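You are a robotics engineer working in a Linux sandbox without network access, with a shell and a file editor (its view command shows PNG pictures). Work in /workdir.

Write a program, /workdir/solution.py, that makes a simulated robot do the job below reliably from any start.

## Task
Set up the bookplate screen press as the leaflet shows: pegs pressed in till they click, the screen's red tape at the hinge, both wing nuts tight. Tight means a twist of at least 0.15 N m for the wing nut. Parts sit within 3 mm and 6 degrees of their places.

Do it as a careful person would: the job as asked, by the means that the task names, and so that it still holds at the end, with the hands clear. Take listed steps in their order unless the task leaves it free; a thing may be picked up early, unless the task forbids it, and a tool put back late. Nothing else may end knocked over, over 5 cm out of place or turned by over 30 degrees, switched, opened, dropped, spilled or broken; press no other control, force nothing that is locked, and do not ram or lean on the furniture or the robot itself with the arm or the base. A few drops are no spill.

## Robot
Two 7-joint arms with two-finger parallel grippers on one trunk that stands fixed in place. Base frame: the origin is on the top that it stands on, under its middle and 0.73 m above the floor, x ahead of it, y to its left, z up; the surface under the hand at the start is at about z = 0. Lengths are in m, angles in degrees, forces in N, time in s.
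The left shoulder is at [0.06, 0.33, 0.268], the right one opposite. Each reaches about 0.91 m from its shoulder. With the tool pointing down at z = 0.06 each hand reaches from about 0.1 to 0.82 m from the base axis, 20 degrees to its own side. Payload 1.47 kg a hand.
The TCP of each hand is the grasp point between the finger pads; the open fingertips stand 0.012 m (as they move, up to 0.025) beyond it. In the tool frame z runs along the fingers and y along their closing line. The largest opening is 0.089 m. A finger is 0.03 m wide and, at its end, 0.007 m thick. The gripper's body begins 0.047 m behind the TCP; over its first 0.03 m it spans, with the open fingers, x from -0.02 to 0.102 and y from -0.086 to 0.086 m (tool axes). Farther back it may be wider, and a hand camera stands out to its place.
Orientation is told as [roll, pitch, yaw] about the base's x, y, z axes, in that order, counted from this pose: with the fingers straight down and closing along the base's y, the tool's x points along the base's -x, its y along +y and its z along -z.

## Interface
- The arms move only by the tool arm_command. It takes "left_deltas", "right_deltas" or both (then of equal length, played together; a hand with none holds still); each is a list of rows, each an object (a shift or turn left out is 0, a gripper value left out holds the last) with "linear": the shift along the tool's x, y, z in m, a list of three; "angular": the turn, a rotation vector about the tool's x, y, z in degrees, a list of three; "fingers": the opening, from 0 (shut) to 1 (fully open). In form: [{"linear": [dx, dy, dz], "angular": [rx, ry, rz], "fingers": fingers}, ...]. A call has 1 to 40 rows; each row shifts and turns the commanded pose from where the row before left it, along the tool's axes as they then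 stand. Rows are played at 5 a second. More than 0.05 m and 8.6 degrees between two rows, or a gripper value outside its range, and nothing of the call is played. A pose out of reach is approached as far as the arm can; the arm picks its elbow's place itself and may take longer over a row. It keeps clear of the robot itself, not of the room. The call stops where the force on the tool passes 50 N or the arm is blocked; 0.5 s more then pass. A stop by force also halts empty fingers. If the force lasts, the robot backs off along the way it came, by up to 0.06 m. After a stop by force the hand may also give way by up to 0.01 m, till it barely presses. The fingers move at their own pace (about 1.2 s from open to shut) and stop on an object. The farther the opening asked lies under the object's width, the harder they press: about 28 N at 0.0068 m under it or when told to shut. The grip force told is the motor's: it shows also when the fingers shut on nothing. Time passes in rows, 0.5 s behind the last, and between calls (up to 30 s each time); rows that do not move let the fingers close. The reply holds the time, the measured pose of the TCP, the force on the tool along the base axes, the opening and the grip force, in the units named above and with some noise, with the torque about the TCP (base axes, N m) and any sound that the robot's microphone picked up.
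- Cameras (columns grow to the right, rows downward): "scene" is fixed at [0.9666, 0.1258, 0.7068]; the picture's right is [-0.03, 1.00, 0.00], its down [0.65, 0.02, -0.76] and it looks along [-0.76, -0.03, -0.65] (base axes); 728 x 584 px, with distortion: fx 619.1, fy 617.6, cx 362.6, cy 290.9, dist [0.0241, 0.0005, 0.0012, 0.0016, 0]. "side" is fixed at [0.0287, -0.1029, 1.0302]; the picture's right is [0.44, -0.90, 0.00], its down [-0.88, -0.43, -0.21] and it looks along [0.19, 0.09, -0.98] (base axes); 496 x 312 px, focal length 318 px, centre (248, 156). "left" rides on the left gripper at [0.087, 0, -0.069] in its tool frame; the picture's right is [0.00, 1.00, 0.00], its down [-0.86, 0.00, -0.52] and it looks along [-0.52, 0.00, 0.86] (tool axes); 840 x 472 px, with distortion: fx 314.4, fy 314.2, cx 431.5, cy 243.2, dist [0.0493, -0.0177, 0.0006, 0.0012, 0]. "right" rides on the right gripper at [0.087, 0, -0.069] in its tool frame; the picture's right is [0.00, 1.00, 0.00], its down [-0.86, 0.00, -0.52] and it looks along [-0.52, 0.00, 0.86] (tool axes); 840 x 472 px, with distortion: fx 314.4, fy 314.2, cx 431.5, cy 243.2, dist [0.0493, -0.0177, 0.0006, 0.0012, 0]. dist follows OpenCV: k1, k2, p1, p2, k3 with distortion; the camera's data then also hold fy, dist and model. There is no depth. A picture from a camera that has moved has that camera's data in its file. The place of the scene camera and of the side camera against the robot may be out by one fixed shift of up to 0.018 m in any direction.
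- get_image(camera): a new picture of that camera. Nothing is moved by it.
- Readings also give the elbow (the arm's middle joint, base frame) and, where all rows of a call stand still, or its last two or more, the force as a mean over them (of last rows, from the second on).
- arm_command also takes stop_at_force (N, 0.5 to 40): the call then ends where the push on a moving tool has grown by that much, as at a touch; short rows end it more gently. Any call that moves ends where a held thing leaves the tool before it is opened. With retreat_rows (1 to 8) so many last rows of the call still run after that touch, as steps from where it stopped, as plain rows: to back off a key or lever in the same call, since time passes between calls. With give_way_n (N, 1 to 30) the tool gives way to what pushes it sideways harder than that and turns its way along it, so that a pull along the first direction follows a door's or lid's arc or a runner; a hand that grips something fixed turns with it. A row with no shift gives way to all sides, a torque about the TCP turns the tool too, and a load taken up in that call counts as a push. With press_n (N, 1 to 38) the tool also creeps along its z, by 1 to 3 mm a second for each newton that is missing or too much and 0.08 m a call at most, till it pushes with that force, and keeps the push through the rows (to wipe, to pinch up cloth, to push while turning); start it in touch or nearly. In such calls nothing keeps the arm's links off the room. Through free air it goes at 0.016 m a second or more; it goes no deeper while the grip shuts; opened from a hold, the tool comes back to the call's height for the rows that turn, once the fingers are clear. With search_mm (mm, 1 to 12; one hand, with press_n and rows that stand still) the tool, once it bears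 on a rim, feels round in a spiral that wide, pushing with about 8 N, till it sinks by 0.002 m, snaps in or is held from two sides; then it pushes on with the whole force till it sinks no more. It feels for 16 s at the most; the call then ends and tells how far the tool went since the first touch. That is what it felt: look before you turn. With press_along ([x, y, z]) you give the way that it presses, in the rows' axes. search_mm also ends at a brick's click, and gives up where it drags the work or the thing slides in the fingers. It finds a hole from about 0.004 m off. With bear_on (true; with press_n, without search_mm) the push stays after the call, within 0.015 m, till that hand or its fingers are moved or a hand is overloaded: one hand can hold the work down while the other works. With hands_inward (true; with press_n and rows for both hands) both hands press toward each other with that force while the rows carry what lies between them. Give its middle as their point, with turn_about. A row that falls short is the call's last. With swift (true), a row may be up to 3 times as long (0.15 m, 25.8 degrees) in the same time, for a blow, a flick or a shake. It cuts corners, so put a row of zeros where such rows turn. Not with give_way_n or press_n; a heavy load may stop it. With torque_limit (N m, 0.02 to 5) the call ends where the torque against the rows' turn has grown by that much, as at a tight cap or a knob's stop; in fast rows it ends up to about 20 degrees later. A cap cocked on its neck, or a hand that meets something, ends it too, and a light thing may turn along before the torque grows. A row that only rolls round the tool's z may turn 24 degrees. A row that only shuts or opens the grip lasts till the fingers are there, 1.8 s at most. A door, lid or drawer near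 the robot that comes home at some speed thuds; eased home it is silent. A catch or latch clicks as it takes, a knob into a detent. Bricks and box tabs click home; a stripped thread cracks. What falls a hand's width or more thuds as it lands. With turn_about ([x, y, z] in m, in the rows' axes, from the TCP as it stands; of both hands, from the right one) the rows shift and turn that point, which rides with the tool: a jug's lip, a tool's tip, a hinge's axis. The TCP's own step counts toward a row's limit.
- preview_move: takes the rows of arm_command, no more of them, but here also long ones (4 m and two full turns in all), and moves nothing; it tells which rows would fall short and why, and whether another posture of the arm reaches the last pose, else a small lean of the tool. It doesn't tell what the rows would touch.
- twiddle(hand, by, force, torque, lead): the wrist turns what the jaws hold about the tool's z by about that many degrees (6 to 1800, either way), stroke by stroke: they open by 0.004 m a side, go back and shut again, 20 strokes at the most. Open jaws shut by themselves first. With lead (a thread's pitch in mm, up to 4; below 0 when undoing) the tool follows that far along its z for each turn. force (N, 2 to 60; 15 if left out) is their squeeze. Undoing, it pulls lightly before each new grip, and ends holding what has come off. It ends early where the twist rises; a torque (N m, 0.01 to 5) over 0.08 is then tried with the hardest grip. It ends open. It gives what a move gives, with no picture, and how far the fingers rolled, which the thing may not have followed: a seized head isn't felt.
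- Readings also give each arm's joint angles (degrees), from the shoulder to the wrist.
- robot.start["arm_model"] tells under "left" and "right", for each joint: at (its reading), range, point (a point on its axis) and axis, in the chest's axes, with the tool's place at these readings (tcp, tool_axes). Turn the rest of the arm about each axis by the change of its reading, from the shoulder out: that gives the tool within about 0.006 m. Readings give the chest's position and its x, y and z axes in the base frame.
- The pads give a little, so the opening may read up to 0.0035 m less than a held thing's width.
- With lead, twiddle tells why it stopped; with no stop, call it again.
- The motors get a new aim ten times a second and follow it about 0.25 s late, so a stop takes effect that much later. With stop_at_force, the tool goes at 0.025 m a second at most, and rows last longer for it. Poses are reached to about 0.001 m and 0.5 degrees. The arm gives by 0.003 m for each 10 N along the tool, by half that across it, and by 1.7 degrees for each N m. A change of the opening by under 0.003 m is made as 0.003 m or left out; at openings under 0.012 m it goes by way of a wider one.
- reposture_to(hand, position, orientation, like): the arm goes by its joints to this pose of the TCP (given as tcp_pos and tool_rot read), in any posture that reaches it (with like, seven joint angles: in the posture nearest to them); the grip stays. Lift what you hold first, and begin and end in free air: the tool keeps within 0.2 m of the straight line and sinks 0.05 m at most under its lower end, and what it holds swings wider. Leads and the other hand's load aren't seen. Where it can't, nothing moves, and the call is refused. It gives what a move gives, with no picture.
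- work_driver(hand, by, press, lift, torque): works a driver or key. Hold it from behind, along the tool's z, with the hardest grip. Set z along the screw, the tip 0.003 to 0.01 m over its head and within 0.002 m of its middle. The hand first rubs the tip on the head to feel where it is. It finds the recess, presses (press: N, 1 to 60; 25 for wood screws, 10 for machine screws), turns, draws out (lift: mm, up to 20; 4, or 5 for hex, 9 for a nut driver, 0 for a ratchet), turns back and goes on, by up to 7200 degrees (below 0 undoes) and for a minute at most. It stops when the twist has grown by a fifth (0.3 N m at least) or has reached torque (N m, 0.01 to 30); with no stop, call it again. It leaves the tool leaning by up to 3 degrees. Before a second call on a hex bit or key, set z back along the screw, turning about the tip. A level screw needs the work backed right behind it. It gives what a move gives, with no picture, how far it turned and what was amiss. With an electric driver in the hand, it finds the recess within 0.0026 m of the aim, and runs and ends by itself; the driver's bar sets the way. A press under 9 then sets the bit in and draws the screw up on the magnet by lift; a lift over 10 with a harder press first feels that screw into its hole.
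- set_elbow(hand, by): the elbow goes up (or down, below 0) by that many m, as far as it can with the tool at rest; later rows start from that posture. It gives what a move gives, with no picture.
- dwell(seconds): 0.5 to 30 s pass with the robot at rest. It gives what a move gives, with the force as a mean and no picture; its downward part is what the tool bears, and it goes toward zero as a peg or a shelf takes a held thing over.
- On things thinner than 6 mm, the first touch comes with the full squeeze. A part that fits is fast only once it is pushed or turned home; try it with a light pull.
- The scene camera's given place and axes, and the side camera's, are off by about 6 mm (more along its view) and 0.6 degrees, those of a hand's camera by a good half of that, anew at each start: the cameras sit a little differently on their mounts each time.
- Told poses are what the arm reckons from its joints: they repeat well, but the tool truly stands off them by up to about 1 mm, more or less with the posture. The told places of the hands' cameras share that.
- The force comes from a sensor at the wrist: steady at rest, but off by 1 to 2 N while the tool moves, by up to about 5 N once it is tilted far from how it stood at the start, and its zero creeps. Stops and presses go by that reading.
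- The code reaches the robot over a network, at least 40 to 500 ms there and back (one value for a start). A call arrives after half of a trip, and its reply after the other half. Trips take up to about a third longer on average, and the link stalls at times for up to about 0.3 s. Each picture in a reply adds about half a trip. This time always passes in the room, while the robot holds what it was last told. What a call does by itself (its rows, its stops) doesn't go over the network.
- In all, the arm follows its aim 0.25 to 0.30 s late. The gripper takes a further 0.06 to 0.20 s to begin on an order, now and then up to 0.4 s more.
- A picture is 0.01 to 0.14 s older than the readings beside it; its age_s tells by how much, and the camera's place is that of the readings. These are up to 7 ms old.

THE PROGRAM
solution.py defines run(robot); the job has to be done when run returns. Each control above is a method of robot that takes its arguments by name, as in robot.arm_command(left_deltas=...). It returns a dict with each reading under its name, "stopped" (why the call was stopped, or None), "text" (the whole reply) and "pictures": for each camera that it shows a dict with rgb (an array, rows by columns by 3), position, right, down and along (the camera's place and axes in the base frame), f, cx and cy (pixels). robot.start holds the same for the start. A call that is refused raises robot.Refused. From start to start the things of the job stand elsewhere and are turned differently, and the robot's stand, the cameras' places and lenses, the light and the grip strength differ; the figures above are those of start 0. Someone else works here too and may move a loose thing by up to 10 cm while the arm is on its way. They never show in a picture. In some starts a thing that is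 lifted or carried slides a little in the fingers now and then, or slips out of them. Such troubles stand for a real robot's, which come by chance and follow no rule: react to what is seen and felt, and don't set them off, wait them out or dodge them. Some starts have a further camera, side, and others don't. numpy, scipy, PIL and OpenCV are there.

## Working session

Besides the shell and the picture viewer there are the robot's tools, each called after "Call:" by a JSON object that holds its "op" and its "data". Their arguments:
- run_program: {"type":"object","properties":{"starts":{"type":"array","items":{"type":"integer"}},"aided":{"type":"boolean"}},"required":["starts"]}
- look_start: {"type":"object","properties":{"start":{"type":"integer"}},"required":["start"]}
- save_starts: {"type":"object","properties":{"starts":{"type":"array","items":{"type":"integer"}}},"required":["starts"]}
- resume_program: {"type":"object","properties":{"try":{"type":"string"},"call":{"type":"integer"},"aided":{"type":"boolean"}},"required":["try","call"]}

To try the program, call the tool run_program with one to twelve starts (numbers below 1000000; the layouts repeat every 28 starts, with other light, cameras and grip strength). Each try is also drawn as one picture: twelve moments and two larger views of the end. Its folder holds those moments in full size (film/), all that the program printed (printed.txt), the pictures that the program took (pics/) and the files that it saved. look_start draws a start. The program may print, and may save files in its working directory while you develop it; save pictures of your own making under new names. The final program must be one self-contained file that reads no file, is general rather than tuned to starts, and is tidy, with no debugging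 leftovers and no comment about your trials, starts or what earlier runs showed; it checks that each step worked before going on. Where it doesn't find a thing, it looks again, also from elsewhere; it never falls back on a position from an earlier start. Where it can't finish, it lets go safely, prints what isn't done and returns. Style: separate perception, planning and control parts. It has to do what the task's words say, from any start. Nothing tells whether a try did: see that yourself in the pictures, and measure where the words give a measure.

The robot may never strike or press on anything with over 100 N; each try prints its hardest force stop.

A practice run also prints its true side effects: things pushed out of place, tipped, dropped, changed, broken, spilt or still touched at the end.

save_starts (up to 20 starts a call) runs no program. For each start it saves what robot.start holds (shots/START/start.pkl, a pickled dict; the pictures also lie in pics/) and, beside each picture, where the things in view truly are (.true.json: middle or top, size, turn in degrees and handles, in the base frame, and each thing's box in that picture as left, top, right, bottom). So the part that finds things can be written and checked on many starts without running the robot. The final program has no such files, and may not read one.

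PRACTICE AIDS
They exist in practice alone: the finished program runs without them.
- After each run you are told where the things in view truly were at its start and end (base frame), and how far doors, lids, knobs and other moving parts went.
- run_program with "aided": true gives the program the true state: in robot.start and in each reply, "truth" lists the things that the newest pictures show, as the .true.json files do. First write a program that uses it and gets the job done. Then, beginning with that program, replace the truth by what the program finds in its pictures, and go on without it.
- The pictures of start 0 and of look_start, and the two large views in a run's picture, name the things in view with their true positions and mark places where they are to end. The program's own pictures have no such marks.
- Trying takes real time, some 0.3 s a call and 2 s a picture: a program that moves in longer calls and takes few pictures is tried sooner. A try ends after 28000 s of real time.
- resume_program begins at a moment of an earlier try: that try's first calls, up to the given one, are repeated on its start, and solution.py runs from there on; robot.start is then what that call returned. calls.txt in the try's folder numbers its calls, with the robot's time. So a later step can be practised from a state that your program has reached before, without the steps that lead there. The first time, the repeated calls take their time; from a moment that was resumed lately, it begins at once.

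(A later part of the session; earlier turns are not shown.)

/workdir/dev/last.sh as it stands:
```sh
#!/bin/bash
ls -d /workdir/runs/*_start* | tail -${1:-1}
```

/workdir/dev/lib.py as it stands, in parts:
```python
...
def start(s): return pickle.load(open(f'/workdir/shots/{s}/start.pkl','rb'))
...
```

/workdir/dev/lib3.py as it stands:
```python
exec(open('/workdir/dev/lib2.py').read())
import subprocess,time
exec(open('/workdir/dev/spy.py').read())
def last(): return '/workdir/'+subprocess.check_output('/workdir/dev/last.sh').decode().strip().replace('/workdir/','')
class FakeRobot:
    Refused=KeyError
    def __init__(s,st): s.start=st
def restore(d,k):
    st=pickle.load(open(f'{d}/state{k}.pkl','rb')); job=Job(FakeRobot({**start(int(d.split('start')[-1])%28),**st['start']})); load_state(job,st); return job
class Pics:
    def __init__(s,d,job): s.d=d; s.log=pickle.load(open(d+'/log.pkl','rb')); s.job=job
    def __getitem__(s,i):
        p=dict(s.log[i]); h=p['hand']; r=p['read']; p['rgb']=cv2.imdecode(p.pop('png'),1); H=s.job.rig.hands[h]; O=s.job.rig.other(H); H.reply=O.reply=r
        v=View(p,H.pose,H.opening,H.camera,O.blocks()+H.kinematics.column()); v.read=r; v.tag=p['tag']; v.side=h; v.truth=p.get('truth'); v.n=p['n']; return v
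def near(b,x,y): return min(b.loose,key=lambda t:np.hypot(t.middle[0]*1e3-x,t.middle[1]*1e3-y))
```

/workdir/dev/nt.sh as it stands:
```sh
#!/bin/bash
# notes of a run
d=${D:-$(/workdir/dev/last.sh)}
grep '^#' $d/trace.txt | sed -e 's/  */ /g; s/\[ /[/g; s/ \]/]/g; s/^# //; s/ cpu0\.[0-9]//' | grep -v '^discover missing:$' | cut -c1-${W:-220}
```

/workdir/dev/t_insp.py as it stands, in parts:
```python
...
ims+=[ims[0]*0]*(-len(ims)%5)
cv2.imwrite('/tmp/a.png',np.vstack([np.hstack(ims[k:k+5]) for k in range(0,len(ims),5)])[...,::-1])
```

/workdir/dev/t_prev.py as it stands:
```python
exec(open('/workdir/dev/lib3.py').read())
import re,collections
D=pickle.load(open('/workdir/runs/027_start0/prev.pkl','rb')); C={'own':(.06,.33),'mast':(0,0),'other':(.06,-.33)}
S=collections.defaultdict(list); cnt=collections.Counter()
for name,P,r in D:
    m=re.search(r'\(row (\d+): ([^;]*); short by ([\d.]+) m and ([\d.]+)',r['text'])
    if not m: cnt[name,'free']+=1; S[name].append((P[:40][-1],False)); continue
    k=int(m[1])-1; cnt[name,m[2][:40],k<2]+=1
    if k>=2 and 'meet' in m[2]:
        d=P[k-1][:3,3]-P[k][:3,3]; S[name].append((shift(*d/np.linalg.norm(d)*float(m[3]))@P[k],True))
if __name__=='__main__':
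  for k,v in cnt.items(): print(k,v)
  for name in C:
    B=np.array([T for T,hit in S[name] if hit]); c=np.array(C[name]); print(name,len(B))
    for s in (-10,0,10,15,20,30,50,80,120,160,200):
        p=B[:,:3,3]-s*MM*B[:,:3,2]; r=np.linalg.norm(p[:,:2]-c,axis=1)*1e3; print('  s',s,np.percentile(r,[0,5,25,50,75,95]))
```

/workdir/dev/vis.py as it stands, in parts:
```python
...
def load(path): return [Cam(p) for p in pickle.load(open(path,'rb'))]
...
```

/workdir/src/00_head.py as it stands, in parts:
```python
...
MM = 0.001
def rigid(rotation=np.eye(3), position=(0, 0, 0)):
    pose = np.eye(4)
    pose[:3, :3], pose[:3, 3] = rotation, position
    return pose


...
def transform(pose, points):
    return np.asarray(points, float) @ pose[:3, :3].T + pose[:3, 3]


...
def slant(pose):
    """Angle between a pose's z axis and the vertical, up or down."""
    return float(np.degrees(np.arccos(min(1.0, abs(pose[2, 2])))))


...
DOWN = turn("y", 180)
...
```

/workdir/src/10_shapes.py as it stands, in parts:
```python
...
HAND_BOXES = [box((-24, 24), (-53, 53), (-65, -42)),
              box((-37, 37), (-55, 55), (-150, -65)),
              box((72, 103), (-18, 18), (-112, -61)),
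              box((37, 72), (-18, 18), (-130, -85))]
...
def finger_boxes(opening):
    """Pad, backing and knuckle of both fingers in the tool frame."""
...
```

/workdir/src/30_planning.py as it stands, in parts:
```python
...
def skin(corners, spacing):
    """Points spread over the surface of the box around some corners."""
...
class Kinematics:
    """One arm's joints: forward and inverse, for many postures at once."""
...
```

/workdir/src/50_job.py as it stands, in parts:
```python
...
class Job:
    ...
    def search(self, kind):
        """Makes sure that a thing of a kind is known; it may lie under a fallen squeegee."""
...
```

```bash
cd /workdir && export OMP_NUM_THREADS=1 && cat > dev/t_prev2.py <<'EOF'
__name__='x'
exec(open('/workdir/dev/t_prev.py').read())
from scipy.optimize import least_squares as LS
B=np.array([T for T,hit in S['own'] if hit]); c=np.array(C['own'])
pts=[skin(x,6*MM) for x in HAND_BOXES]+[np.vstack([skin(x,6*MM) for x in finger_boxes(.089)[k:k+2]]) for k in (0,2,4,6)]
rows=[]
for T in B:
    r=[ (np.linalg.norm(transform(T,p)[:,:2]-c,axis=1)).min()*1e3 for p in pts]
    away=np.r_[T[:2,3]-c,0]; rr=np.linalg.norm(away); loc=-T[:3,:3].T@away/rr
    rows.append([rr*1e3,T[2,3]*1e3,slant(T),*(loc*100),*r])
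rows=np.array(rows); np.set_printoptions(precision=0)
print('r z slant dir(tool xyz to base) body0 body1 cam camneck | fingers')
for r in rows[np.argsort(rows[:,0])][::4]: print(r)
EOF
python3 dev/t_prev2.py; python3 - <<'EOF'
import pickle
D=pickle.load(open('/workdir/runs/027_start0/prev.pkl','rb'))
for o in D[:3]: print(o[2]['text'][:900]); print()
EOF
```

```text
r z slant dir(tool xyz to base) body0 body1 cam camneck | fingers
[ 77. 114.  48. -67.  -4.  74.  92. 100. 170. 165.  71.  83.  98. 118.]
[ 81.  34.  33. -83.  11.  54.  83.  85. 174. 158.  70.  82.  91. 109.]
[ 82. 238.  66. -40. -15.  90. 110. 126. 166. 174.  71.  83. 107. 127.]
[ 84.  32.  31. -86.  -7.  51.  85.  85. 177. 159.  75.  87.  94. 112.]
[ 86. 182.  70. -32. -37.  87. 111. 128. 163. 173.  64.  75. 103. 121.]
[ 89.  21.  56. -54.  24.  80. 108. 119. 177. 177.  71.  83. 105. 123.]
[ 90.  28.  52. -61. -15.  78. 107. 117. 181. 179.  76.  88. 107. 126.]
[ 92.  75.  35. -80. -21.  56.  94.  97. 184. 169.  74.  86.  98. 114.]
[ 95.  68.  38. -78.  11.  62. 102. 106. 189. 176.  82.  94. 107. 124.]
[ 98.  92.  52. -58.  35.  74. 110. 120. 185. 182.  73.  84. 106. 122.]
[100. 225.  45. -53.  66.  53.  89.  95. 176. 168.  57.  66.  85.  97.]
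[102. 227.  36.  59. -68.  43.  82.  85.  59.  85.  58.  66.  80.  91.]
[105. 217.  28. -71. -59.  38.  84.  83. 182. 163.  66.  75.  85.  95.]
[107.  82.  40. -72. -33.  61. 109. 114. 196. 185.  82.  93. 109. 123.]
[108. 147.  35.  66. -59.  46.  92.  94.  59.  89.  68.  77.  92. 102.]
[111. 135.  34.  56. -74.  38.  84.  85.  68.  90.  63.  69.  81.  89.]
[113.  90.  70. -29.  55.  78. 126. 143. 182. 192.  78.  87. 117. 131.]
[113.  44.  56. -47. -54.  69. 117. 128. 191. 191.  77.  86. 111. 124.]
[114. 203.  38. -46.  81.  36.  83.  86. 177. 166.  62.  67.  78.  84.]
[115.  68.  59. -45. -47.  75. 125. 138. 194. 197.  83.  93. 119. 133.]
[116. 166.  48. -35. -85.  39.  89.  95. 174. 169.  63.  66.  81.  87.]
[117. 126.  27.  53.  81.  26.  78.  76.  77.  88.  66.  69.  75.  78.]
[118. 129.  49. -32.  87.  37.  89.  96. 173. 169.  64.  66.  81.  85.]
[119. 122.  68. -18. -89.  43. 100. 113. 164. 172.  66.  68.  87.  93.]
[120.  88.  33. -69. -56.  46. 104. 105. 200. 184.  81.  90. 104. 114.]
[122. 189.  36.  44. -84.  32.  87.  89.  87. 103.  69.  72.  81.  84.]
[123. 128.  50.  43.  74.  52. 107. 115.  97. 126.  75.  81. 100. 109.]
[124. 102.  40.  43. -83.  36.  92.  95.  89. 109.  71.  75.  86.  90.]
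[124.  31.  42. -53. -70.  47. 104. 108. 195. 186.  77.  84.  99. 108.]
[125. 239.  44. -16. -98.  15.  80.  81. 160. 154.  71.  67.  69.  61.]
[125. 227.  64.   7.  99.  13.  84.  91. 109. 123.  72.  67.  71.  65.]
[126. 145.  38.  16. -98.  12.  77.  77. 105. 107.  72.  68.  68.  57.]
[127. 187.  32. -16.  98.  10.  76.  75. 158. 146.  73.  69.  67.  53.]
[129. 244.  62.  19.  91.  37. 102. 112. 116. 137.  75.  75.  90.  92.]
[129. 153.  25. -35.  92.  16.  80.  77. 173. 156.  74.  73.  74.  66.]
[129.  46.  43. -31. -90.  29.  92.  95. 179. 171.  74.  75.  83.  82.]
[130. 216.  47.  13.  98.  14.  84.  86. 110. 116.  76.  72.  73.  64.]
[130.  69.  41. -45.  80.  39. 101. 105. 192. 183.  78.  83.  95.  99.]
[131.  79.  36.  56.  72.  41. 105. 107.  88. 113.  83.  89. 101. 108.]
[132.  70.  43.  39. -85.  36. 100. 104. 101. 120.  79.  81.  93.  95.]
[134.  51.  63. -16.  94.  31. 103. 113. 171. 176.  79.  78.  91.  90.]
[135.  37.  62. -10. -97.  20.  97. 104. 164. 167.  81.  77.  84.  78.]
[136.  64.  58. -26. -88.  41. 110. 119. 186. 187.  82.  84. 100. 102.]
[138. 229.  33.  -7. 100.   5.  86.  84. 159. 149.  86.  80.  76.  58.]
[138.  47.  60. -12.  97.  21.  99. 106. 168. 171.  84.  80.  87.  81.]
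[ 139.   72.   47.    5. -100.   -6.   86.   84.  147.  143.   87.   81.   75.   55.]
[141.  65.  43.  24. -94.  23.  99. 101. 116. 127.  86.  84.  90.  83.]
[ 142.   89.   43.   -2. -100.    2.   90.   90.  158.  153.   90.   84.   80.   62.]
[143.  22.  63.  -4. 100.   7.  97. 102. 159. 162.  91.  85.  85.  73.]
[145. 175.  35. -10.  99.  -7.  91.  89. 126. 126.  92.  86.  80.  58.]
[ 150.   54.   52.   -3. -100.   -4.   97.   97.  132.  133.   98.   92.   87.   67.]
[154.  39.  46.   3. 100.  -3. 101. 100. 161. 157. 102.  96.  90.  70.]
[160.  45.  67.   4. 100.  -9. 107. 109. 157. 161. 108. 102.  96.  76.]
[190.  79.  59. -20.  93.  32. 156. 162. 226. 228. 135. 134. 144. 137.]
left hand would fall short: row 27, 28, 29, 30, 31, 32, 33, 34, 35, 36, 37, 38, 39 (row 27: the arm would meet the robot's body; short by 0.003 m and 0.0 degrees; no clear posture reaches the last pose from here)

left hand would fall short: row 24, 25, 26, 27, 28, 29, 30, 31, 32, 33, 34, 35, 36, 37, 38, 39 (row 24: the arm would meet the robot's body; short by 0.004 m and 0.0 degrees; no clear posture reaches the last pose from here)

left hand would fall short: row 31, 32, 33, 34, 35, 36, 37, 38, 39 (row 31: the arm would meet the robot's body; short by 0.005 m and 0.0 degrees; no clear posture reaches the last pose from here)
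```

```bash
cd /workdir && export OMP_NUM_THREADS=1 && cat > dev/t_prev3.py <<'EOF'
__name__='x'
exec(open('/workdir/dev/t_prev.py').read())
img=np.full((900,1500,3),255,np.uint8)
groups=[np.vstack([skin(x,4*MM) for x in finger_boxes(.089)[:4]]),np.vstack([skin(x,6*MM) for x in finger_boxes(.089)[4:6]]),np.vstack([skin(x,6*MM) for x in finger_boxes(.089)[6:]]),np.vstack([skin(x,8*MM) for x in HAND_BOXES[:2]]),np.vstack([skin(x,8*MM) for x in HAND_BOXES[2:]])]
cols=[(255,0,0),(0,160,0),(0,200,255),(0,0,255),(200,0,200)]
for j,name in enumerate(('own','mast','other')):
    c=np.array(C[name]); X=j*500
    for r in range(0,200,20): cv2.line(img,(X+int(r*2.4),0),(X+int(r*2.4),600),(220,)*3); cv2.putText(img,str(r),(X+int(r*2.4),612),0,.35,0)
    for z in range(0,340,20): cv2.line(img,(X,600-int(z*1.7)),(X+480,600-int(z*1.7)),(220,)*3); cv2.putText(img,str(z),(X,600-int(z*1.7)),0,.35,0)
    for T,hit in S[name]:
        if not hit: continue
        for g,col in zip(groups,cols):
            p=transform(T,g); r=np.linalg.norm(p[:,:2]-c,axis=1); k=r.argmin()
            if r[k]<.2: cv2.circle(img,(X+int(r[k]*2400),600-int(p[k,2]*1700)),2,col,-1)
            if r[k]<.14 and p[k,2]<.11: cv2.circle(img,(X+250+int((p[k,0]-c[0])*1000),760-int((p[k,1]-c[1])*1000)),2,col,-1)
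    cv2.circle(img,(X+250,760),80,(150,)*3)
cv2.imwrite('/tmp/a.png',img)
EOF
python3 dev/t_prev3.py
```

```text
(no output)
```

View /tmp/a.png

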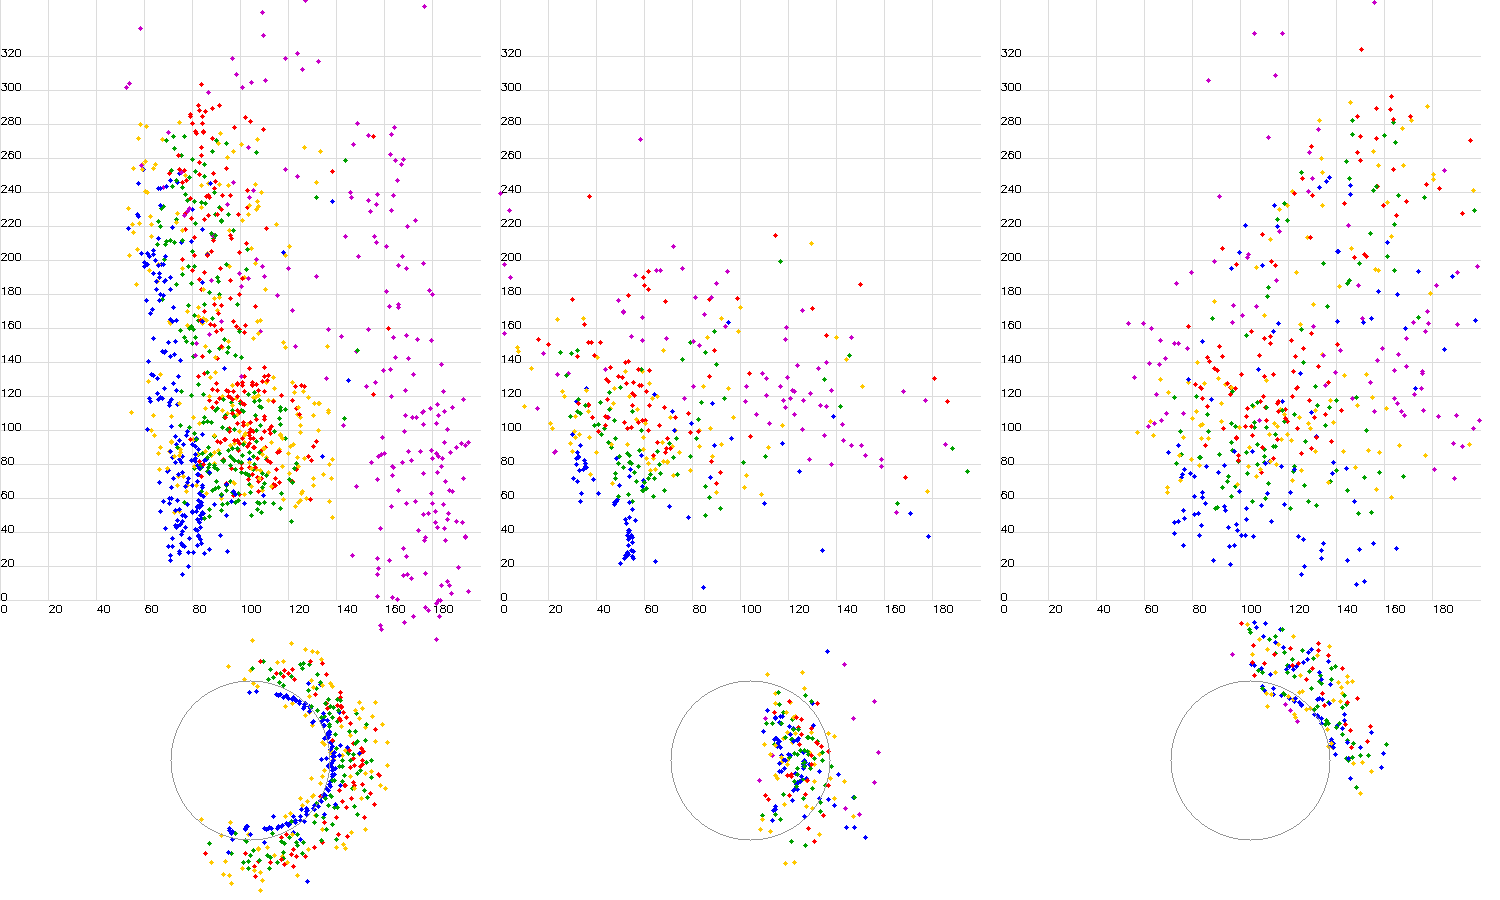

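```bash
cd /workdir && for s in 29 126; do echo == $s; grep -n "robot's body\|PICK jaw\|PRINT" runs/026_start$s/trace.txt | head -14 | sed -e 's/  */ /g' | cut -c1-420; done
```

```text
== 29
199:# PRINT yellow peg 3: the left hand fell short (None)
337:# PRINT yellow peg 3: there is no clear way for the left hand
740:# PICK jaw [126.4 25.8 6.6] right cost1.7 slant37 open38
805:# PICK jaw [127.1 413.9 5.1] left cost3.0 slant45 open73
820:682 1329.0 arm_c l 2 {'stop_at_force': 8.0} p[138.5 418.2 37.9] r[-0.1, -44.5, -159.0] F[0.9, 0.8, 0.1] M[-0.1, 0.11, 0.04] w72.8/0.1 q[-47 -2 14 163 -9 64 -5] {'left hand out of reach, approached as far as the arm can': "the arm would meet the robot's body; short by 0.003 m and 0.0 degrees)"}
821:# PRINT jaw 2: the fingers touched something on their way to the jaw
823:# PICK jaw [127.7 414. 5. ] left cost3.1 slant45 open53
832:690 1350.5 arm_c l 8 {'stop_at_force': 8.0} p[151.7 410.6 50.3] r[0.2, -45.1, 171.6] F[0.8, 1.0, -0.2] M[-0.12, 0.13, 0.09] w52.8/0.0 q[-36 -8 23 165 -14 65 -12] {'left hand out of reach, approached as far as the arm can': "the arm would meet the robot's body; short by 0.005 m and 0.0 degrees)"}
833:# PRINT jaw 2: the fingers touched something on their way to the jaw
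835:# PICK jaw [127.5 413.9 5.2] left cost3.2 slant45 open78
848:# PRINT jaw 2: the fingers did not close on the jaw
850:# PICK jaw [128. 413.8 4.9] left cost3.2 slant45 open65
864:# PICK jaw [ 85. 404.5 5. ] left cost4.2 slant45 open78
871:# PICK jaw [ 85.5 404.9 5.2] left cost4.2 slant45 open78
== 126
534:# PICK jaw [195. 494.8 5.5] left cost0.6 slant22 open38
587:# PICK jaw [156.1 284.4 5.3] left cost3.4 slant45 open53
597:489 725.8 arm_c l 8 {'stop_at_force': 8.0} p[148. 246.3 64.7] r[-0.9, -45.0, 80.6] F[-1.4, 0.3, 0.1] M[0.0, -0.14, -0.12] w52.9/0.0 q[ 40 -16 39 167 -9 67 -19] {'left hand out of reach, approached as far as the arm can': "the arm would meet the robot's body; short by 0.005 m and 0.0 degrees)"}
598:# PRINT jaw 2: the fingers touched something on their way to the jaw
600:# PICK jaw [156.6 284.3 5.5] left cost3.4 slant45 open65
608:496 741.3 arm_c l 8 {'stop_at_force': 8.0} p[157.8 254.9 57. ] r[-1.2, -44.4, 95.7] F[-1.2, 0.2, 0.4] M[-0.04, -0.12, -0.09] w64.8/0.1 q[ 32 -11 34 165 -10 66 -14] {'left hand out of reach, approached as far as the arm can': "the arm would meet the robot's body; short by 0.003 m and 0.0 degrees)"}
609:# PRINT jaw 2: the fingers touched something on their way to the jaw
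611:# PICK jaw [156.6 284.9 5. ] left cost3.6 slant45 open73
619:503 757.3 arm_c l 8 {'stop_at_force': 8.0} p[163.9 266.6 45.2] r[0.1, -45.4, 109.2] F[-0.2, 0.3, 1.0] M[-0.11, -0.05, 0.02] w72.8/0.1 q[ 25 -4 29 163 -11 65 -9] {'left hand out of reach, approached as far as the arm can': "the arm would meet the robot's body; short by 0.005 m and 0.0 degrees)"}
620:# PRINT jaw 2: the fingers touched something on their way to the jaw
622:# PICK jaw [156.3 285.1 5.1] left cost4.6 slant30 open78
631:511 776.4 arm_c l 8 {'stop_at_force': 8.0} p[170. 285.8 52. ] r[-0.3, -30.9, -174.8] F[0.8, 1.1, 0.9] M[-0.14, 0.04, 0.07] w78.0/0.1 q[ 3 -23 7 172 11 61 6] {'left hand out of reach, approached as far as the arm can': "the arm would meet the robot's body; short by 0.005 m and 0.0 degrees)"}
632:# PRINT jaw 2: the fingers touched something on their way to the jaw
634:# PICK jaw [156.3 284.7 5.2] left cost4.7 slant30 open78
```

```bash
cd /workdir && export OMP_NUM_THREADS=1 && cat > dev/t_prev4.py <<'EOF'
__name__='x'
exec(open('/workdir/dev/t_prev.py').read())
K=Kinematics(start(0),'left')
np.set_printoptions(precision=0)
for s in (29,126):
  for l in open(f'/workdir/runs/026_start{s}/trace.txt'):
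    if "robot's body" in l and ' l ' in l:
        p=np.array(re.search(r' p\[([^]]*)\]',l)[1].split(),float)*MM; r=eval(re.search(r' r(\[[^]]*\])',l)[1]); w=float(re.search(r' w([\d.]+)/',l)[1])*MM
        q=np.array(re.search(r' q\[([^]]*)\]',l)[1].split(),float)
        T=rigid(Rotation.from_euler('xyz',r,degrees=True).as_matrix(),p)@DOWN
        out=[]
        for ww in (w,.089):
          for g in (np.vstack([skin(x,4*MM) for x in finger_boxes(ww)[:4]]),np.vstack([skin(x,6*MM) for x in finger_boxes(ww)[4:]])):
            P=transform(T,g); rr=np.linalg.norm(P[:,:2]-(.06,.33),axis=1); k=rr.argmin(); out.append(f"r{rr[k]*1e3:.0f} z{P[k,2]*1e3:.0f} az{np.degrees(np.arctan2(P[k,1]-.33,P[k,0]-.06)):.0f} |")
        for g in (HAND_BOXES[:2],HAND_BOXES[2:]):
            P=transform(T,np.vstack([skin(x,6*MM) for x in g])); rr=np.linalg.norm(P[:,:2]-(.06,.33),axis=1); k=rr.argmin(); out.append(f"r{rr[k]*1e3:.0f} z{P[k,2]*1e3:.0f} az{np.degrees(np.arctan2(P[k,1]-.33,P[k,0]-.06)):.0f} |")
        print(s,l.split()[0],f'w{w*1e3:.0f}',q,*out)
EOF
python3 dev/t_prev4.py | awk 'NR<=40'
```

```text
29 682 w73 [-47.  -2.  14. 163.  -9.  64.  -5.] r82 z36 az29 | r111 z65 az20 | r85 z40 az23 | r115 z69 az21 | r117 z85 az22 | r194 z73 az32 |
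29 690 w53 [-36.  -8.  23. 165. -14.  65. -12.] r79 z45 az40 | r95 z75 az22 | r72 z53 az27 | r94 z82 az10 | r100 z97 az15 | r182 z84 az16 |
29 721 w78 [-74.  -7. -14. 166.   4.  65.   5.] r67 z43 az102 | r97 z72 az100 | r71 z46 az106 | r101 z75 az103 | r102 z90 az98 | r176 z78 az91 |
29 722 w78 [-74.  -7. -14. 166.   4.  65.   5.] r67 z43 az102 | r97 z72 az100 | r71 z46 az106 | r101 z75 az103 | r102 z90 az98 | r176 z78 az91 |
29 723 w78 [-74.  -7. -14. 166.   4.  65.   5.] r67 z43 az102 | r97 z72 az100 | r71 z46 az106 | r101 z75 az103 | r102 z90 az98 | r176 z78 az91 |
29 724 w78 [-74.  -7. -14. 166.   4.  65.   5.] r67 z43 az102 | r97 z72 az100 | r71 z46 az106 | r101 z75 az103 | r102 z90 az98 | r176 z78 az91 |
29 733 w38 [-68.  -6. -10. 166.   2.  65.   3.] r62 z34 az84 | r92 z64 az83 | r75 z43 az103 | r104 z72 az97 | r103 z87 az82 | r176 z75 az82 |
29 735 w37 [-68.  -6. -10. 166.   2.  65.   3.] r62 z34 az84 | r92 z64 az83 | r76 z43 az103 | r104 z72 az97 | r103 z87 az82 | r177 z75 az82 |
29 736 w36 [-68.  -6. -10. 166.   2.  65.   3.] r62 z35 az83 | r93 z64 az83 | r76 z43 az103 | r105 z73 az97 | r104 z88 az82 | r177 z75 az82 |
29 738 w36 [-68.  -6. -10. 166.   2.  65.   3.] r62 z35 az83 | r93 z64 az83 | r76 z43 az103 | r105 z73 az97 | r104 z88 az82 | r177 z75 az82 |
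29 739 w36 [-68.  -6. -10. 166.   2.  65.   3.] r63 z35 az83 | r93 z64 az83 | r77 z43 az103 | r105 z73 az97 | r104 z88 az82 | r177 z75 az82 |
29 741 w36 [-68.  -6. -10. 166.   2.  65.   3.] r63 z35 az83 | r93 z64 az83 | r77 z43 az103 | r105 z73 az97 | r104 z88 az82 | r177 z75 az82 |
29 742 w36 [-68.  -6. -10. 166.   2.  65.   3.] r63 z35 az83 | r93 z64 az83 | r77 z43 az103 | r105 z73 az97 | r104 z88 az82 | r177 z75 az82 |
29 744 w36 [-68.  -6. -10. 166.   2.  65.   3.] r63 z35 az83 | r93 z64 az83 | r77 z43 az103 | r105 z73 az97 | r104 z88 az82 | r177 z75 az82 |
29 745 w36 [-68.  -6. -10. 166.   2.  65.   3.] r63 z35 az83 | r93 z64 az83 | r77 z43 az103 | r105 z73 az97 | r104 z88 az82 | r177 z75 az82 |
29 747 w36 [-68.  -6. -10. 166.   2.  65.   3.] r63 z35 az83 | r93 z64 az83 | r77 z43 az103 | r105 z73 az97 | r104 z88 az82 | r177 z75 az82 |
29 748 w36 [-68.  -6. -10. 166.   2.  65.   3.] r63 z35 az83 | r93 z64 az83 | r77 z44 az103 | r105 z73 az97 | r104 z88 az82 | r177 z75 az82 |
29 750 w36 [-68.  -6. -10. 166.   2.  65.   3.] r63 z35 az83 | r93 z64 az83 | r77 z44 az103 | r105 z73 az97 | r104 z88 az82 | r177 z75 az82 |
29 751 w36 [-68.  -6. -10. 166.   2.  65.   3.] r63 z35 az83 | r93 z64 az83 | r77 z44 az103 | r105 z73 az97 | r104 z88 az82 | r178 z75 az82 |
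29 753 w36 [-68.  -6. -10. 166.   2.  65.   3.] r63 z35 az83 | r93 z64 az83 | r77 z44 az104 | r105 z73 az97 | r104 z88 az82 | r177 z75 az82 |
29 754 w36 [-68.  -6. -10. 166.   2.  65.   3.] r63 z35 az83 | r93 z64 az83 | r77 z44 az104 | r105 z73 az97 | r104 z88 az82 | r177 z75 az82 |
29 756 w36 [-68.  -6. -10. 166.   2.  65.   3.] r63 z35 az83 | r93 z64 az83 | r77 z44 az104 | r105 z73 az97 | r104 z88 az82 | r177 z75 az82 |
29 757 w36 [-68.  -6. -10. 166.   2.  65.   3.] r63 z35 az83 | r93 z64 az83 | r77 z44 az103 | r106 z73 az97 | r104 z88 az82 | r178 z75 az82 |
29 759 w36 [-68.  -6. -10. 166.   2.  65.   3.] r63 z35 az83 | r93 z64 az83 | r77 z44 az103 | r106 z73 az97 | r104 z88 az82 | r178 z75 az82 |
29 760 w36 [-68.  -6. -10. 166.   2.  65.   3.] r63 z35 az83 | r93 z64 az83 | r77 z44 az103 | r106 z73 az97 | r104 z88 az82 | r178 z75 az82 |
29 762 w36 [-68.  -6. -10. 166.   2.  65.   3.] r63 z35 az83 | r93 z64 az83 | r77 z44 az103 | r106 z73 az97 | r104 z88 az82 | r178 z75 az82 |
29 763 w36 [-68.  -6. -10. 166.   2.  65.   3.] r63 z35 az83 | r93 z64 az83 | r77 z44 az103 | r106 z73 az97 | r104 z88 az82 | r178 z75 az82 |
29 765 w36 [-68.  -6. -10. 166.   2.  65.   3.] r63 z35 az83 | r93 z64 az83 | r77 z44 az103 | r106 z73 az97 | r104 z88 az82 | r178 z75 az82 |
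29 766 w36 [-68.  -6. -10. 166.   2.  65.   3.] r63 z35 az83 | r93 z64 az83 | r77 z44 az103 | r106 z73 az97 | r104 z88 az82 | r178 z75 az82 |
29 768 w35 [-68.  -6. -10. 166.   2.  65.   3.] r63 z35 az83 | r93 z64 az83 | r77 z44 az103 | r106 z73 az97 | r104 z88 az82 | r178 z75 az82 |
29 769 w35 [-68.  -6. -10. 166.   2.  65.   3.] r63 z35 az83 | r93 z64 az83 | r77 z44 az103 | r106 z73 az97 | r104 z88 az82 | r178 z75 az82 |
29 771 w35 [-68.  -6. -10. 166.   2.  65.   3.] r63 z35 az83 | r93 z64 az83 | r77 z44 az103 | r106 z73 az97 | r104 z88 az82 | r178 z75 az82 |
29 772 w35 [-68.  -6. -10. 166.   2.  65.   3.] r63 z35 az83 | r93 z64 az83 | r77 z44 az103 | r106 z73 az97 | r104 z88 az82 | r178 z75 az82 |
29 774 w35 [-68.  -6. -10. 166.   2.  65.   3.] r63 z35 az83 | r93 z64 az83 | r77 z44 az103 | r106 z73 az97 | r105 z88 az82 | r178 z75 az82 |
29 775 w35 [-68.  -6. -10. 166.   2.  65.   3.] r63 z35 az83 | r93 z64 az83 | r77 z44 az103 | r106 z73 az97 | r105 z88 az82 | r178 z75 az82 |
29 777 w35 [-68.  -6. -10. 166.   2.  65.   3.] r63 z35 az83 | r93 z64 az83 | r77 z44 az103 | r106 z73 az97 | r105 z88 az82 | r178 z75 az82 |
29 778 w35 [-68.  -6. -10. 166.   2.  65.   3.] r63 z35 az83 | r93 z64 az83 | r77 z44 az103 | r106 z73 az97 | r105 z88 az82 | r178 z75 az82 |
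29 780 w35 [-68.  -6. -10. 166.   2.  65.   3.] r63 z35 az83 | r93 z64 az83 | r77 z44 az103 | r106 z73 az97 | r105 z88 az82 | r178 z75 az82 |
29 781 w35 [-68.  -6. -10. 166.   2.  65.   3.] r63 z35 az83 | r93 z64 az83 | r77 z44 az103 | r106 z73 az97 | r105 z88 az82 | r178 z75 az82 |
29 783 w35 [-68.  -6. -10. 166.   2.  65.   3.] r63 z35 az83 | r93 z64 az83 | r77 z44 az103 | r106 z73 az97 | r105 z88 az82 | r178 z75 az82 |
```

```bash
cd /workdir && for s in 117 119 121 124; do echo == $s; D=runs/026_start$s W=200 dev/nt.sh | grep -n "PRINT\|LEVEL" | awk -F'PRINT' '{k=$2; if(k!=p||k=="")print; p=k}' | head -14; done; cat dev/lib2.py dev/t_plan.py
```

```text
== 117
166:PRINT squeegee: there is no clear way for the left hand
168:PRINT clearing the left hand: there is no clear way for the left hand
174:PRINT squeegee: there is no clear way for the left hand
176:PRINT clearing the left hand: there is no clear way for the left hand
182:PRINT squeegee: there is no clear way for the left hand
184:PRINT clearing the left hand: there is no clear way for the left hand
190:PRINT squeegee: there is no clear way for the left hand
192:PRINT clearing the left hand: there is no clear way for the left hand
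198:PRINT squeegee: there is no clear way for the left hand
200:PRINT clearing the left hand: there is no clear way for the left hand
206:PRINT squeegee: there is no clear way for the left hand
208:PRINT clearing the left hand: there is no clear way for the left hand
214:PRINT squeegee: there is no clear way for the left hand
216:PRINT clearing the left hand: there is no clear way for the left hand
== 119
70:PRINT black peg 2: the left hand fell short (stopped in row 1 (left hand): the held thing left the tool; the commanded pose is now the measured one)
152:PRINT spacer 2: the right hand fell short (stopped in row 14 (right hand): the held thing left the tool; the commanded pose is now the measured one)
168:PRINT spacer 2: there is no clear way for the right hand
181:PRINT spacer 2: the right hand fell short (None)
209:PRINT spacer 2: the fingers did not close on the wing nut
214:LEVEL -17.861081594545098
222:LEVEL 17.331052430907278
229:LEVEL -17.73038344746886
246:PRINT spacer 2: the right hand fell short (None)
253:PRINT spacer 2: the spacer lies where no hand can get at it
== 121
103:PRINT jaw 2: there is no clear way for the right hand
105:PRINT clearing the right hand: there is no clear way for the right hand
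131:PRINT spacer 2: the spacer cannot be seated as it is held
166:PRINT wing nut 2: the fingers did not close on the wing nut
169:LEVEL 17.847895235001754
174:LEVEL -16.879518533058505
178:PRINT wing nut 2: there is no clear way for the right hand
181:LEVEL 17.458755602815646
186:LEVEL -16.82977322609737
191:LEVEL -16.839707670060697
196:LEVEL -16.809469171252456
201:LEVEL -16.789670565195014
206:LEVEL -16.934276616771257
211:LEVEL 17.211547147882076
== 124
40:PRINT black peg 1: the fingers did not close on the black peg
153:PRINT wing nut 2: the right hand fell short (stopped in row 1 (right hand): the held thing left the tool; the commanded pose is now the measured one)
159:LEVEL 16.48976770657304
160:PRINT wing nut 2: the right hand fell short (None)
164:LEVEL 16.01376693247112
167:PRINT wing nut 2: the right hand fell short (None)
186:PRINT wing nut 2: the wing nut lies where no hand can get at it
exec(open('/workdir/dev/lib.py').read())
CAL=pickle.load(open('/workdir/dev/cal.pkl','rb'))
def cviews(d):
    cams={h:Camera(*CAL[(d,h)][:2]) for h in('left','right') if (d,h) in CAL}
    ok=set(cams); cams={h:cams.get(h,Camera()) for h in('left','right')}
    V,_=views(d,cams); return [v for v in V if v.side in ok]
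def facing(v,P,size,px):
    d=np.array(P)-v.eye; d/=np.linalg.norm(d); a=np.cross(d,[0,0,1.])
    a=a/np.linalg.norm(a) if np.linalg.norm(a)>0.1 else -v.pose[:3,0]; b=np.cross(d,a)
    t=(np.arange(px)-(px-1)/2)*size/px
    return np.array(P)+t[None,:,None]*a+t[:,None,None]*b
def crop(v,P,size,px,im=None):
    return np.clip(v.sample(v.rgb if im is None else im,facing(v,P,size,px)),0,255).astype(np.uint8)
def alltruth(V):
    T={}
    for v in V:
        for t in v.truth: T.setdefault((t['name'],tuple(np.round(np.array(t['centre'][:2])/.008))),t)
    out=[]
    for t in T.values():
        if not any(o['name']==t['name'] and np.linalg.norm(np.subtract(o['centre'],t['centre']))<.006 for o in out): out.append(t)
    return out
def overlay(v,shape,pose,size,px,others=(),P=None,dots=True):
    P=transform(pose,shape.middle) if P is None else np.array(P); g=facing(v,P,size,px); im=np.clip(cv2.remap(np.float32(v.rgb*(190/v.camera.white)),np.float32(v.project(g)),None,cv2.INTER_CUBIC),0,255).astype(np.uint8)
    if not dots: return im
    sk=Sketch(v,shape,pose,others); a=(g[0,1]-g[0,0]); b=(g[1,0]-g[0,0]); d=P-v.eye; Q=sk.points-v.eye; Q=Q*((d@d)/(Q@d))[:,None]-d
    uv=np.c_[Q@a/(a@a),Q@b/(b@b)]+(px-1)/2
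    for p in uv: cv2.circle(im,tuple(np.int32(p*16).tolist()),10,(0,255,0),-1,cv2.LINE_AA,4)
    return im
def partviews(d):
    G={}
    for v in cviews(d):
        if v.tag[0]=='part': G.setdefault((v.tag[1],tuple(v.tag[2])),[]).append(v)
    return [(k[0],[t for t in alltruth(V) if t['name']==k[0] and np.linalg.norm(np.subtract(t['centre'],k[1]))<.004],V) for k,V in G.items()]
exec(open('/workdir/dev/world.py').read())
for s in map(int,sys.argv[1:]):
    b=world(s); st=start(s); K={h:Kinematics(st,h) for h in('left','right')}; t0=time.time(); out=[]
    PK={h:shift(.2,sg*.52,.26)@turn('z',sg*100)@DOWN for h,sg in(('left',1),('right',-1))}
    PB={h:K[h].blocks(K[h].solve(PK[h])[0][0],PK[h],.089,Kinematics.BERTH) for h in K}
    pl=lambda th:[Planner(h,K[h],b.blocks(th)+b.walls+[TABLE]+PB[o]) for h,o in(('left','right'),('right','left'))]
    for kind in STEPS:
        for seat in kind.seats:
            for att in range(3):
                ths=b.known(kind)
                if not ths: out.append('?'+kind.name[:3]); break
                ps=[(plan_fetch(pl(th),th,b.board@seat),th) for th in ths]; ps=[p for p in ps if p[0]]
                if ps:
                    p,th=min(ps,key=lambda k:k[0].cost); P=pl(th)
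                    txt=f'{kind.name[:3]} {p.side[0]}{p.cost:.1f}'+(f'/{slant(p.tool):.0f}°' if slant(p.tool)>1 else '')
                    if p.grasp in kind.takes:
                        Q=P if p.side=='left' else P[::-1]; h=plan_handover(*Q,nominal_load(kind,p.grasp),b.board@seat); txt+=f'>H{h[1].cost:.1f}'; c=p.cost+h[1].cost
                    else: c=P[p.side!='left'].put(nominal_load(kind,p.grasp),b.board@seat).cost; txt+='>%.1f'%c; c+=p.cost
                    if c>1.5 or att: out.append(txt)
                    b.loose.remove(th); break
                th=ths[0]; p=plan_shift(pl(th),th)
                if not p: out.append(f'!!{kind.name} {th.middle*1e3}'); b.loose.remove(th); break
                b.loose.remove(th); P=pl(None); ld=Load(kind,invert(p.tool)@th.pose,p.grasp.width); rest=shift(*-th.middle[:2])@th.pose
                d=P[p.side!='left'].set_down(ld,rest,*free_places(P,b,kind,th.middle))
                if not d: out.append(f'!!down {kind.name}'); break
                t2=Thing(kind,d.tool@ld.pose); b.loose.append(t2); out.append(f'[S {kind.name[:3]} {(th.middle[:2]*1e3).round()} {p.side[0]}{p.cost:.1f}/{slant(p.tool):.0f}° sl{p.grasp.slack*1e3:.0f}->{(t2.middle[:2]*1e3).round()} {d.cost:.1f}]')
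            b.fitted.append(Thing(kind,seat))
            if kind is NUT:
                c=cheapest_of([P.screw(b.board@seat) for P in pl(None)])
                if not c or c.cost>.6: out.append(f'screw {c and c.cost}')
    print(s,' '.join(out),'%.0fs'%(time.time()-t0),flush=True)
```

```bash
cd /workdir && D=runs/026_start121 W=200 dev/nt.sh | sed -n '95,108p;155,182p'; grep -n "STEP 13" runs/026_start121/trace.txt
```

```text
measure_board [-0. 0.2 -0.][-0. 0. -0.2] [456.8 129.4 -0.] h-0.4 s0.0 e0.64
lower limit5.0 above1.0 off[-0.3 0.1] F[0. -0.9 6.] click0
measure_board [0.1 -0.3 0.1][-0. 0. -0.1] [456.9 129.1 0.1] h-0.5 s0.0 e0.63
inspect jaw True [-0.4 0.5 0.6][-0.1 -0.4 -0.1] TRUE d[-0.1 -0.1 0.6] y-90.0 t0
STATE 8 call 485
STEP 9 jaw 2
PICK jaw [89.7 211. 6.4] right cost0.4 slant38 open38
remeasure jaw True [-1.2 0.3 -1.4][0.6 -0.4 -0.3] sc1.23>1.31 TRUE d[-0.4 -0.7 -0.3] y35.0 t23 cpu1.3
PRINT jaw 2: there is no clear way for the right hand
LAYDOWN
PRINT clearing the right hand: there is no clear way for the right hand
LAYDOWN
PRINT clearing the right hand: there is no clear way for the right hand
LAYDOWN
inspect wing nut True [-0.2 -0.1 5.8][0.4 0.1 168.3] TRUE d[-0.3 -0.8 -0.4] y78.0 t0
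measure_board [-0. -0.1 -0.][-0. 0. 0.] [456.3 128.9 -0.] h-0.5 s0.0 e0.74
inspect wing nut True [-0.1 -0. 5.9][0.3 0.3 169.] TRUE d[-0.4 -0.8 -0.3] y78.0 t0
wrench False in 12 calls, left 0.16
wrench True in 6 calls, left 0.21
measure_board [0.3 0.1 0.2][-0.1 0. 0.] [456.5 129. 0.2] h-0.5 s0.1 e0.74
inspect wing nut True [0.5 0.1 0.4][0.2 0.2 130.6] TRUE d[-0.6 -0.6 -0.8] y-140.0 t0
STATE 12 call 848
STEP 13 wing nut 2
PICK wing nut [590.3 -107.5 6.9] left cost1.5 slant45 open40
remeasure wing nut True [1. 0. -0.9][0. 0.1 -0.1] sc0.91>1.18 roll-0 TRUE d[-0.1 -0.2 -0.1] y-63.0 t90 cpu1.2
PRINT wing nut 2: the fingers did not close on the wing nut
PICK wing nut [590.9 -106.2 6.9] right cost1.6 slant15 open52
remeasure wing nut True [-1.4 -0. 5.2][1. 6.7 17.9] sc1.18>1.00 roll18 TRUE d[-0.1 0. -0.2] y-146.0 t90 cpu1.2
LEVEL 17.847895235001754
lower limit2.0 above0.4 off[0.7 0.1] F[1.6 0.1 2.8] click0
remeasure wing nut True [3.5 0.4 -0.5][0. 1.2 -17.7] sc1.00>1.08 roll-18 TRUE d[-0.2 -0.5 0.2] y34.0 t90
PICK wing nut [595.8 -108.5 7.2] right cost1.4 slant15 open47
remeasure wing nut True [-0.4 0.1 0.3][0.1 0.2 0.8] sc1.08>1.06 roll-17 TRUE d[-0.3 -1. 0.3] y34.0 t90
LEVEL -16.879518533058505
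lower limit2.0 above-0.2 off[0.1 0.3] F[-0.9 -0.2 2.7] click0
remeasure wing nut True [-3.4 -0.1 0.2][-0.3 -1.2 17.7] sc1.06>1.07 roll18 TRUE d[-0.1 -0.2 0.3] y-146.0 t90
PICK wing nut [592.9 -111.2 7.3] left cost1.3 slant30 open40
PRINT wing nut 2: there is no clear way for the right hand
PICK wing nut [592.9 -111.2 7.3] right cost1.3 slant15 open47
remeasure wing nut True [-0.3 -0.4 -0.4][0.2 0.4 -0.3] sc1.07>1.05 roll17 TRUE d[-0.5 0.1 -0.2] y-146.0 t90 cpu1.0
LEVEL 17.458755602815646
lower limit2.0 above0.4 off[0.5 -0.1] F[0.3 0.4 2.6] click0
1027:# STEP 13 wing nut 2
```

```bash
cd /workdir && D=runs/026_start124 W=200 dev/nt.sh | sed -n '30,42p;146,188p'; grep -n "out of reach" runs/026_start124/trace.txt runs/026_start119/trace.txt | sed -e 's/  */ /g' | cut -c1-400 | head
```

```text
fit_load yellow peg (False,) [0.1 -0. -0.2][0. 0.4 0.] TRUE d[0.4 0. -0.] y175.0 t1
measure_board [-0. 0.2 0.5][-0. 0. 0.1] [456.9 29.7 0.5] h-0.1 s0.0 e0.76
lower limit5.0 above5.4 off[-0.5 -0.3] F[1.2 -0.3 5.8] click0
lower limit40.0 above-0.1 off[-0.5 -0.] F[1.7 -1.2 10.] click1
measure_board [0.3 -0.2 0.6][-0.1 0. 0.] [457.1 29.5 0.6] h-0.1 s0.1 e0.76
inspect yellow peg True [-0.1 0.1 0.1][0.3 -0.1 -0.1] TRUE d[0.1 -0.3 -0.2] y175.0 t1
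STATE 3 call 202
STEP 4 black peg 1
PICK black peg [165.6 -168.2 8.3] left cost1.4 slant0 open20
remeasure black peg True [1.2 0.7 0.2][-0.3 -3.8 -0.] sc1.13>1.17 TRUE d[0.6 0.6 1.] y87.0 t90
PRINT black peg 1: the fingers did not close on the black peg
PICK black peg [119. -95.5 8.] left cost1.6 slant0 open20
remeasure black peg True [-1.7 0.9 -0.][0.1 1.8 -0.] sc1.14>1.25 TRUE d[0.6 0.2 0.9] y-99.0 t90
wrench True in 25 calls, left 0.15
measure_board [0.2 0.2 0.2][-0. 0. 0.1] [456. 30.8 0.2] h0.2 s0.1 e0.71
inspect wing nut True [0.1 0.1 0.3][0.1 -0.3 158.1] TRUE d[-0.1 -0.2 0.1] y-112.0 t0
STATE 12 call 810
STEP 13 wing nut 2
PICK wing nut [498. -197.6 7.1] right cost0.7 slant0 open33
remeasure wing nut True [-0.2 0.4 -0.2][-0.2 1.5 0.5] sc0.89>1.10 roll1 TRUE d[0.1 0.3 0.6] y142.0 t90 cpu1.3
PRINT wing nut 2: the right hand fell short (stopped in row 1 (right hand): the held thing left the tool; the commanded pose is now the measured one)
discover wing nut[542. -208. 7.]0.88 missing: cpu1.0
PICK wing nut [541.6 -208.1 7.] right cost0.7 slant0 open33
remeasure wing nut True [0.9 0.4 0.][-0.8 -2.5 -0.6] sc0.88>0.65 roll17 TRUE d[0.5 0.2 0.6] y111.0 t90
remeasure wing nut True [0.2 0.2 0.1][0. 0.1 -0.9] sc0.65>0.70 roll16 TRUE d[0.5 0.3 0.9] y111.0 t90 cpu1.1
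discover missing:wing nut cpu2.2
LEVEL 16.48976770657304
PRINT wing nut 2: the right hand fell short (None)
remeasure wing nut True [-0.3 -0. 0.1][0.1 0.4 -0.4] sc0.70>0.83 roll16 TRUE d[0.7 0.2 0.8] y111.0 t90 cpu1.2
PICK wing nut [541.7 -207.8 7.8] right cost0.7 slant0 open33
remeasure wing nut True [0.3 0.1 0.1][-0.3 -0.9 -0.1] sc0.83>1.03 roll16 TRUE d[0.8 0.3 1.] y111.0 t90 cpu1.2
LEVEL 16.01376693247112
lower limit2.0 above-0.6 off[0.6 0.] F[-0.6 -0.3 2.4] click0
remeasure wing nut True [-1.7 -0.1 -0.9][-0.1 6.4 0.1] sc1.03>0.70 roll0 TRUE d[0. -0.6 0.9] y111.0 t90
PRINT wing nut 2: the right hand fell short (None)
discover missing:wing nut cpu1.6
discover missing:wing nut cpu1.3
discover missing:wing nut cpu2.7
discover missing:wing nut cpu3.3
discover missing:wing nut cpu1.0
discover missing:wing nut cpu3.3
discover missing:wing nut cpu3.4
discover missing:wing nut cpu3.6
discover wing nut[333. 148. 7.]0.77 missing:wing nut cpu4.9
forget wing nut [333.1 147.8 7.]
discover missing:wing nut cpu3.2
discover missing:wing nut cpu6.0
discover missing:wing nut cpu3.1
discover wing nut[541. -208. 7.]0.97 missing: cpu1.2
PICK wing nut [541.1 -207.8 7.] right cost0.7 slant0 open33
remeasure wing nut True [0. 0.6 0.2][0.1 0.6 -0.5] sc0.97>0.60 roll17 TRUE d[0.2 0.2 0.6] y111.0 t90 cpu1.0
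remeasure wing nut True [0.4 0.2 0.][-0.1 -0.2 -0.7] sc0.60>0.64 roll17 TRUE d[0.2 0.5 0.9] y111.0 t90 cpu1.2
discover wing nut[729. -158. 7.]0.85 missing: cpu1.1
PRINT wing nut 2: the wing nut lies where no hand can get at it
PRINT wing nut 2: the wing nut lies where no hand can get at it
PRINT wing nut 2: the wing nut lies where no hand can get at it
runs/026_start124/trace.txt:1015:840 1274.1 arm_c r 11 {} p[ 541.8 -207.8 78.4] r[-0.6, -0.1, 8.7] F[-0.1, 0.1, -0.3] M[-0.02, -0.04, 0.01] w22.0/0.2 q[-160 -17 175 122 1 41 -175] {'right hand out of reach, approached as far as the arm can': '7 at its end (1 is at the shoulder); short by 0.001 m and 4.0 degrees)'}
runs/026_start124/trace.txt:1052:868 1323.5 arm_c r 14 {} p[ 47.9 -630.7 128.4] r[0.1, -0.3, 94.4] F[-0.6, 0.1, -0.3] M[-0.01, -0.1, 0.0] w22.0/0.0 q[-175 118 119 150 -80 128 56] {'right hand out of reach, approached as far as the arm can': '2 at its end (1 is at the shoulder); short by 0.016 m and 3.0 degrees)'}
runs/026_start119/trace.txt:1134:947 1631.8 arm_c r 27 {} p[ 87.2 -505.3 202.4] r[-11.2, -4.5, 173.2] F[-0.2, -0.6, -0.6] M[0.13, -0.03, -0.01] w0.0/23.2 q[-175 98 132 152 -42 122 -5] {'right hand out of reach, approached as far as the arm can': "the arm would meet the robot's body; short by 0.003 m and 2.0 degrees)"}
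runs/026_start119/trace.txt:1136:948 1633.3 arm_c r 4 {} p[ 88.1 -505.4 202.3] r[-11.2, -4.5, 173.3] F[-0.3, -0.5, -0.5] M[0.11, -0.05, -0.02] w0.0/22.4 q[-175 98 132 152 -42 121 -5] {'right hand out of reach, approached as far as the arm can': "the arm would meet the robot's body; short by 0.037 m and 7.0 degrees)"}
runs/026_start119/trace.txt:1218:1021 1776.0 arm_c r 12 {} p[ 27. -502.5 156.9] r[-10.3, -14.9, 143.6] F[-0.5, -0.6, -0.8] M[0.14, -0.07, -0.04] w0.0/22.3 q[-176 118 126 152 -50 142 28] {'right hand out of reach, approached as far as the arm can': '2 at its end (1 is at the shoulder); short by 0.013 m and 5.0 degrees)'}
runs/026_start119/trace.txt:1331:1120 1992.1 arm_c r 32 {} p[ 101.3 -502. 204.4] r[-10.8, -4.6, 179.8] F[0.0, -1.1, -0.9] M[0.22, -0.01, -0.02] w0.0/22.8 q[-175 93 133 153 -41 117 -11] {'right hand out of reach, approached as far as the arm can': "the arm would meet the robot's body; short by 0.007 m and 5.0 degrees)"}
runs/026_start119/trace.txt:1523:1269 2323.9 arm_c r 3 {} p[ 160.6 -334.4 126.7] r[-4.3, -22.7, -161.0] F[0.1, -1.1, -2.0] M[0.16, 0.11, -0.07] w21.6/0.0 q[-166 56 168 174 -10 86 -6] {'right hand out of reach, approached as far as the arm can': "the arm would meet the robot's body; short by 0.005 m and 2.0 degrees)"}
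```

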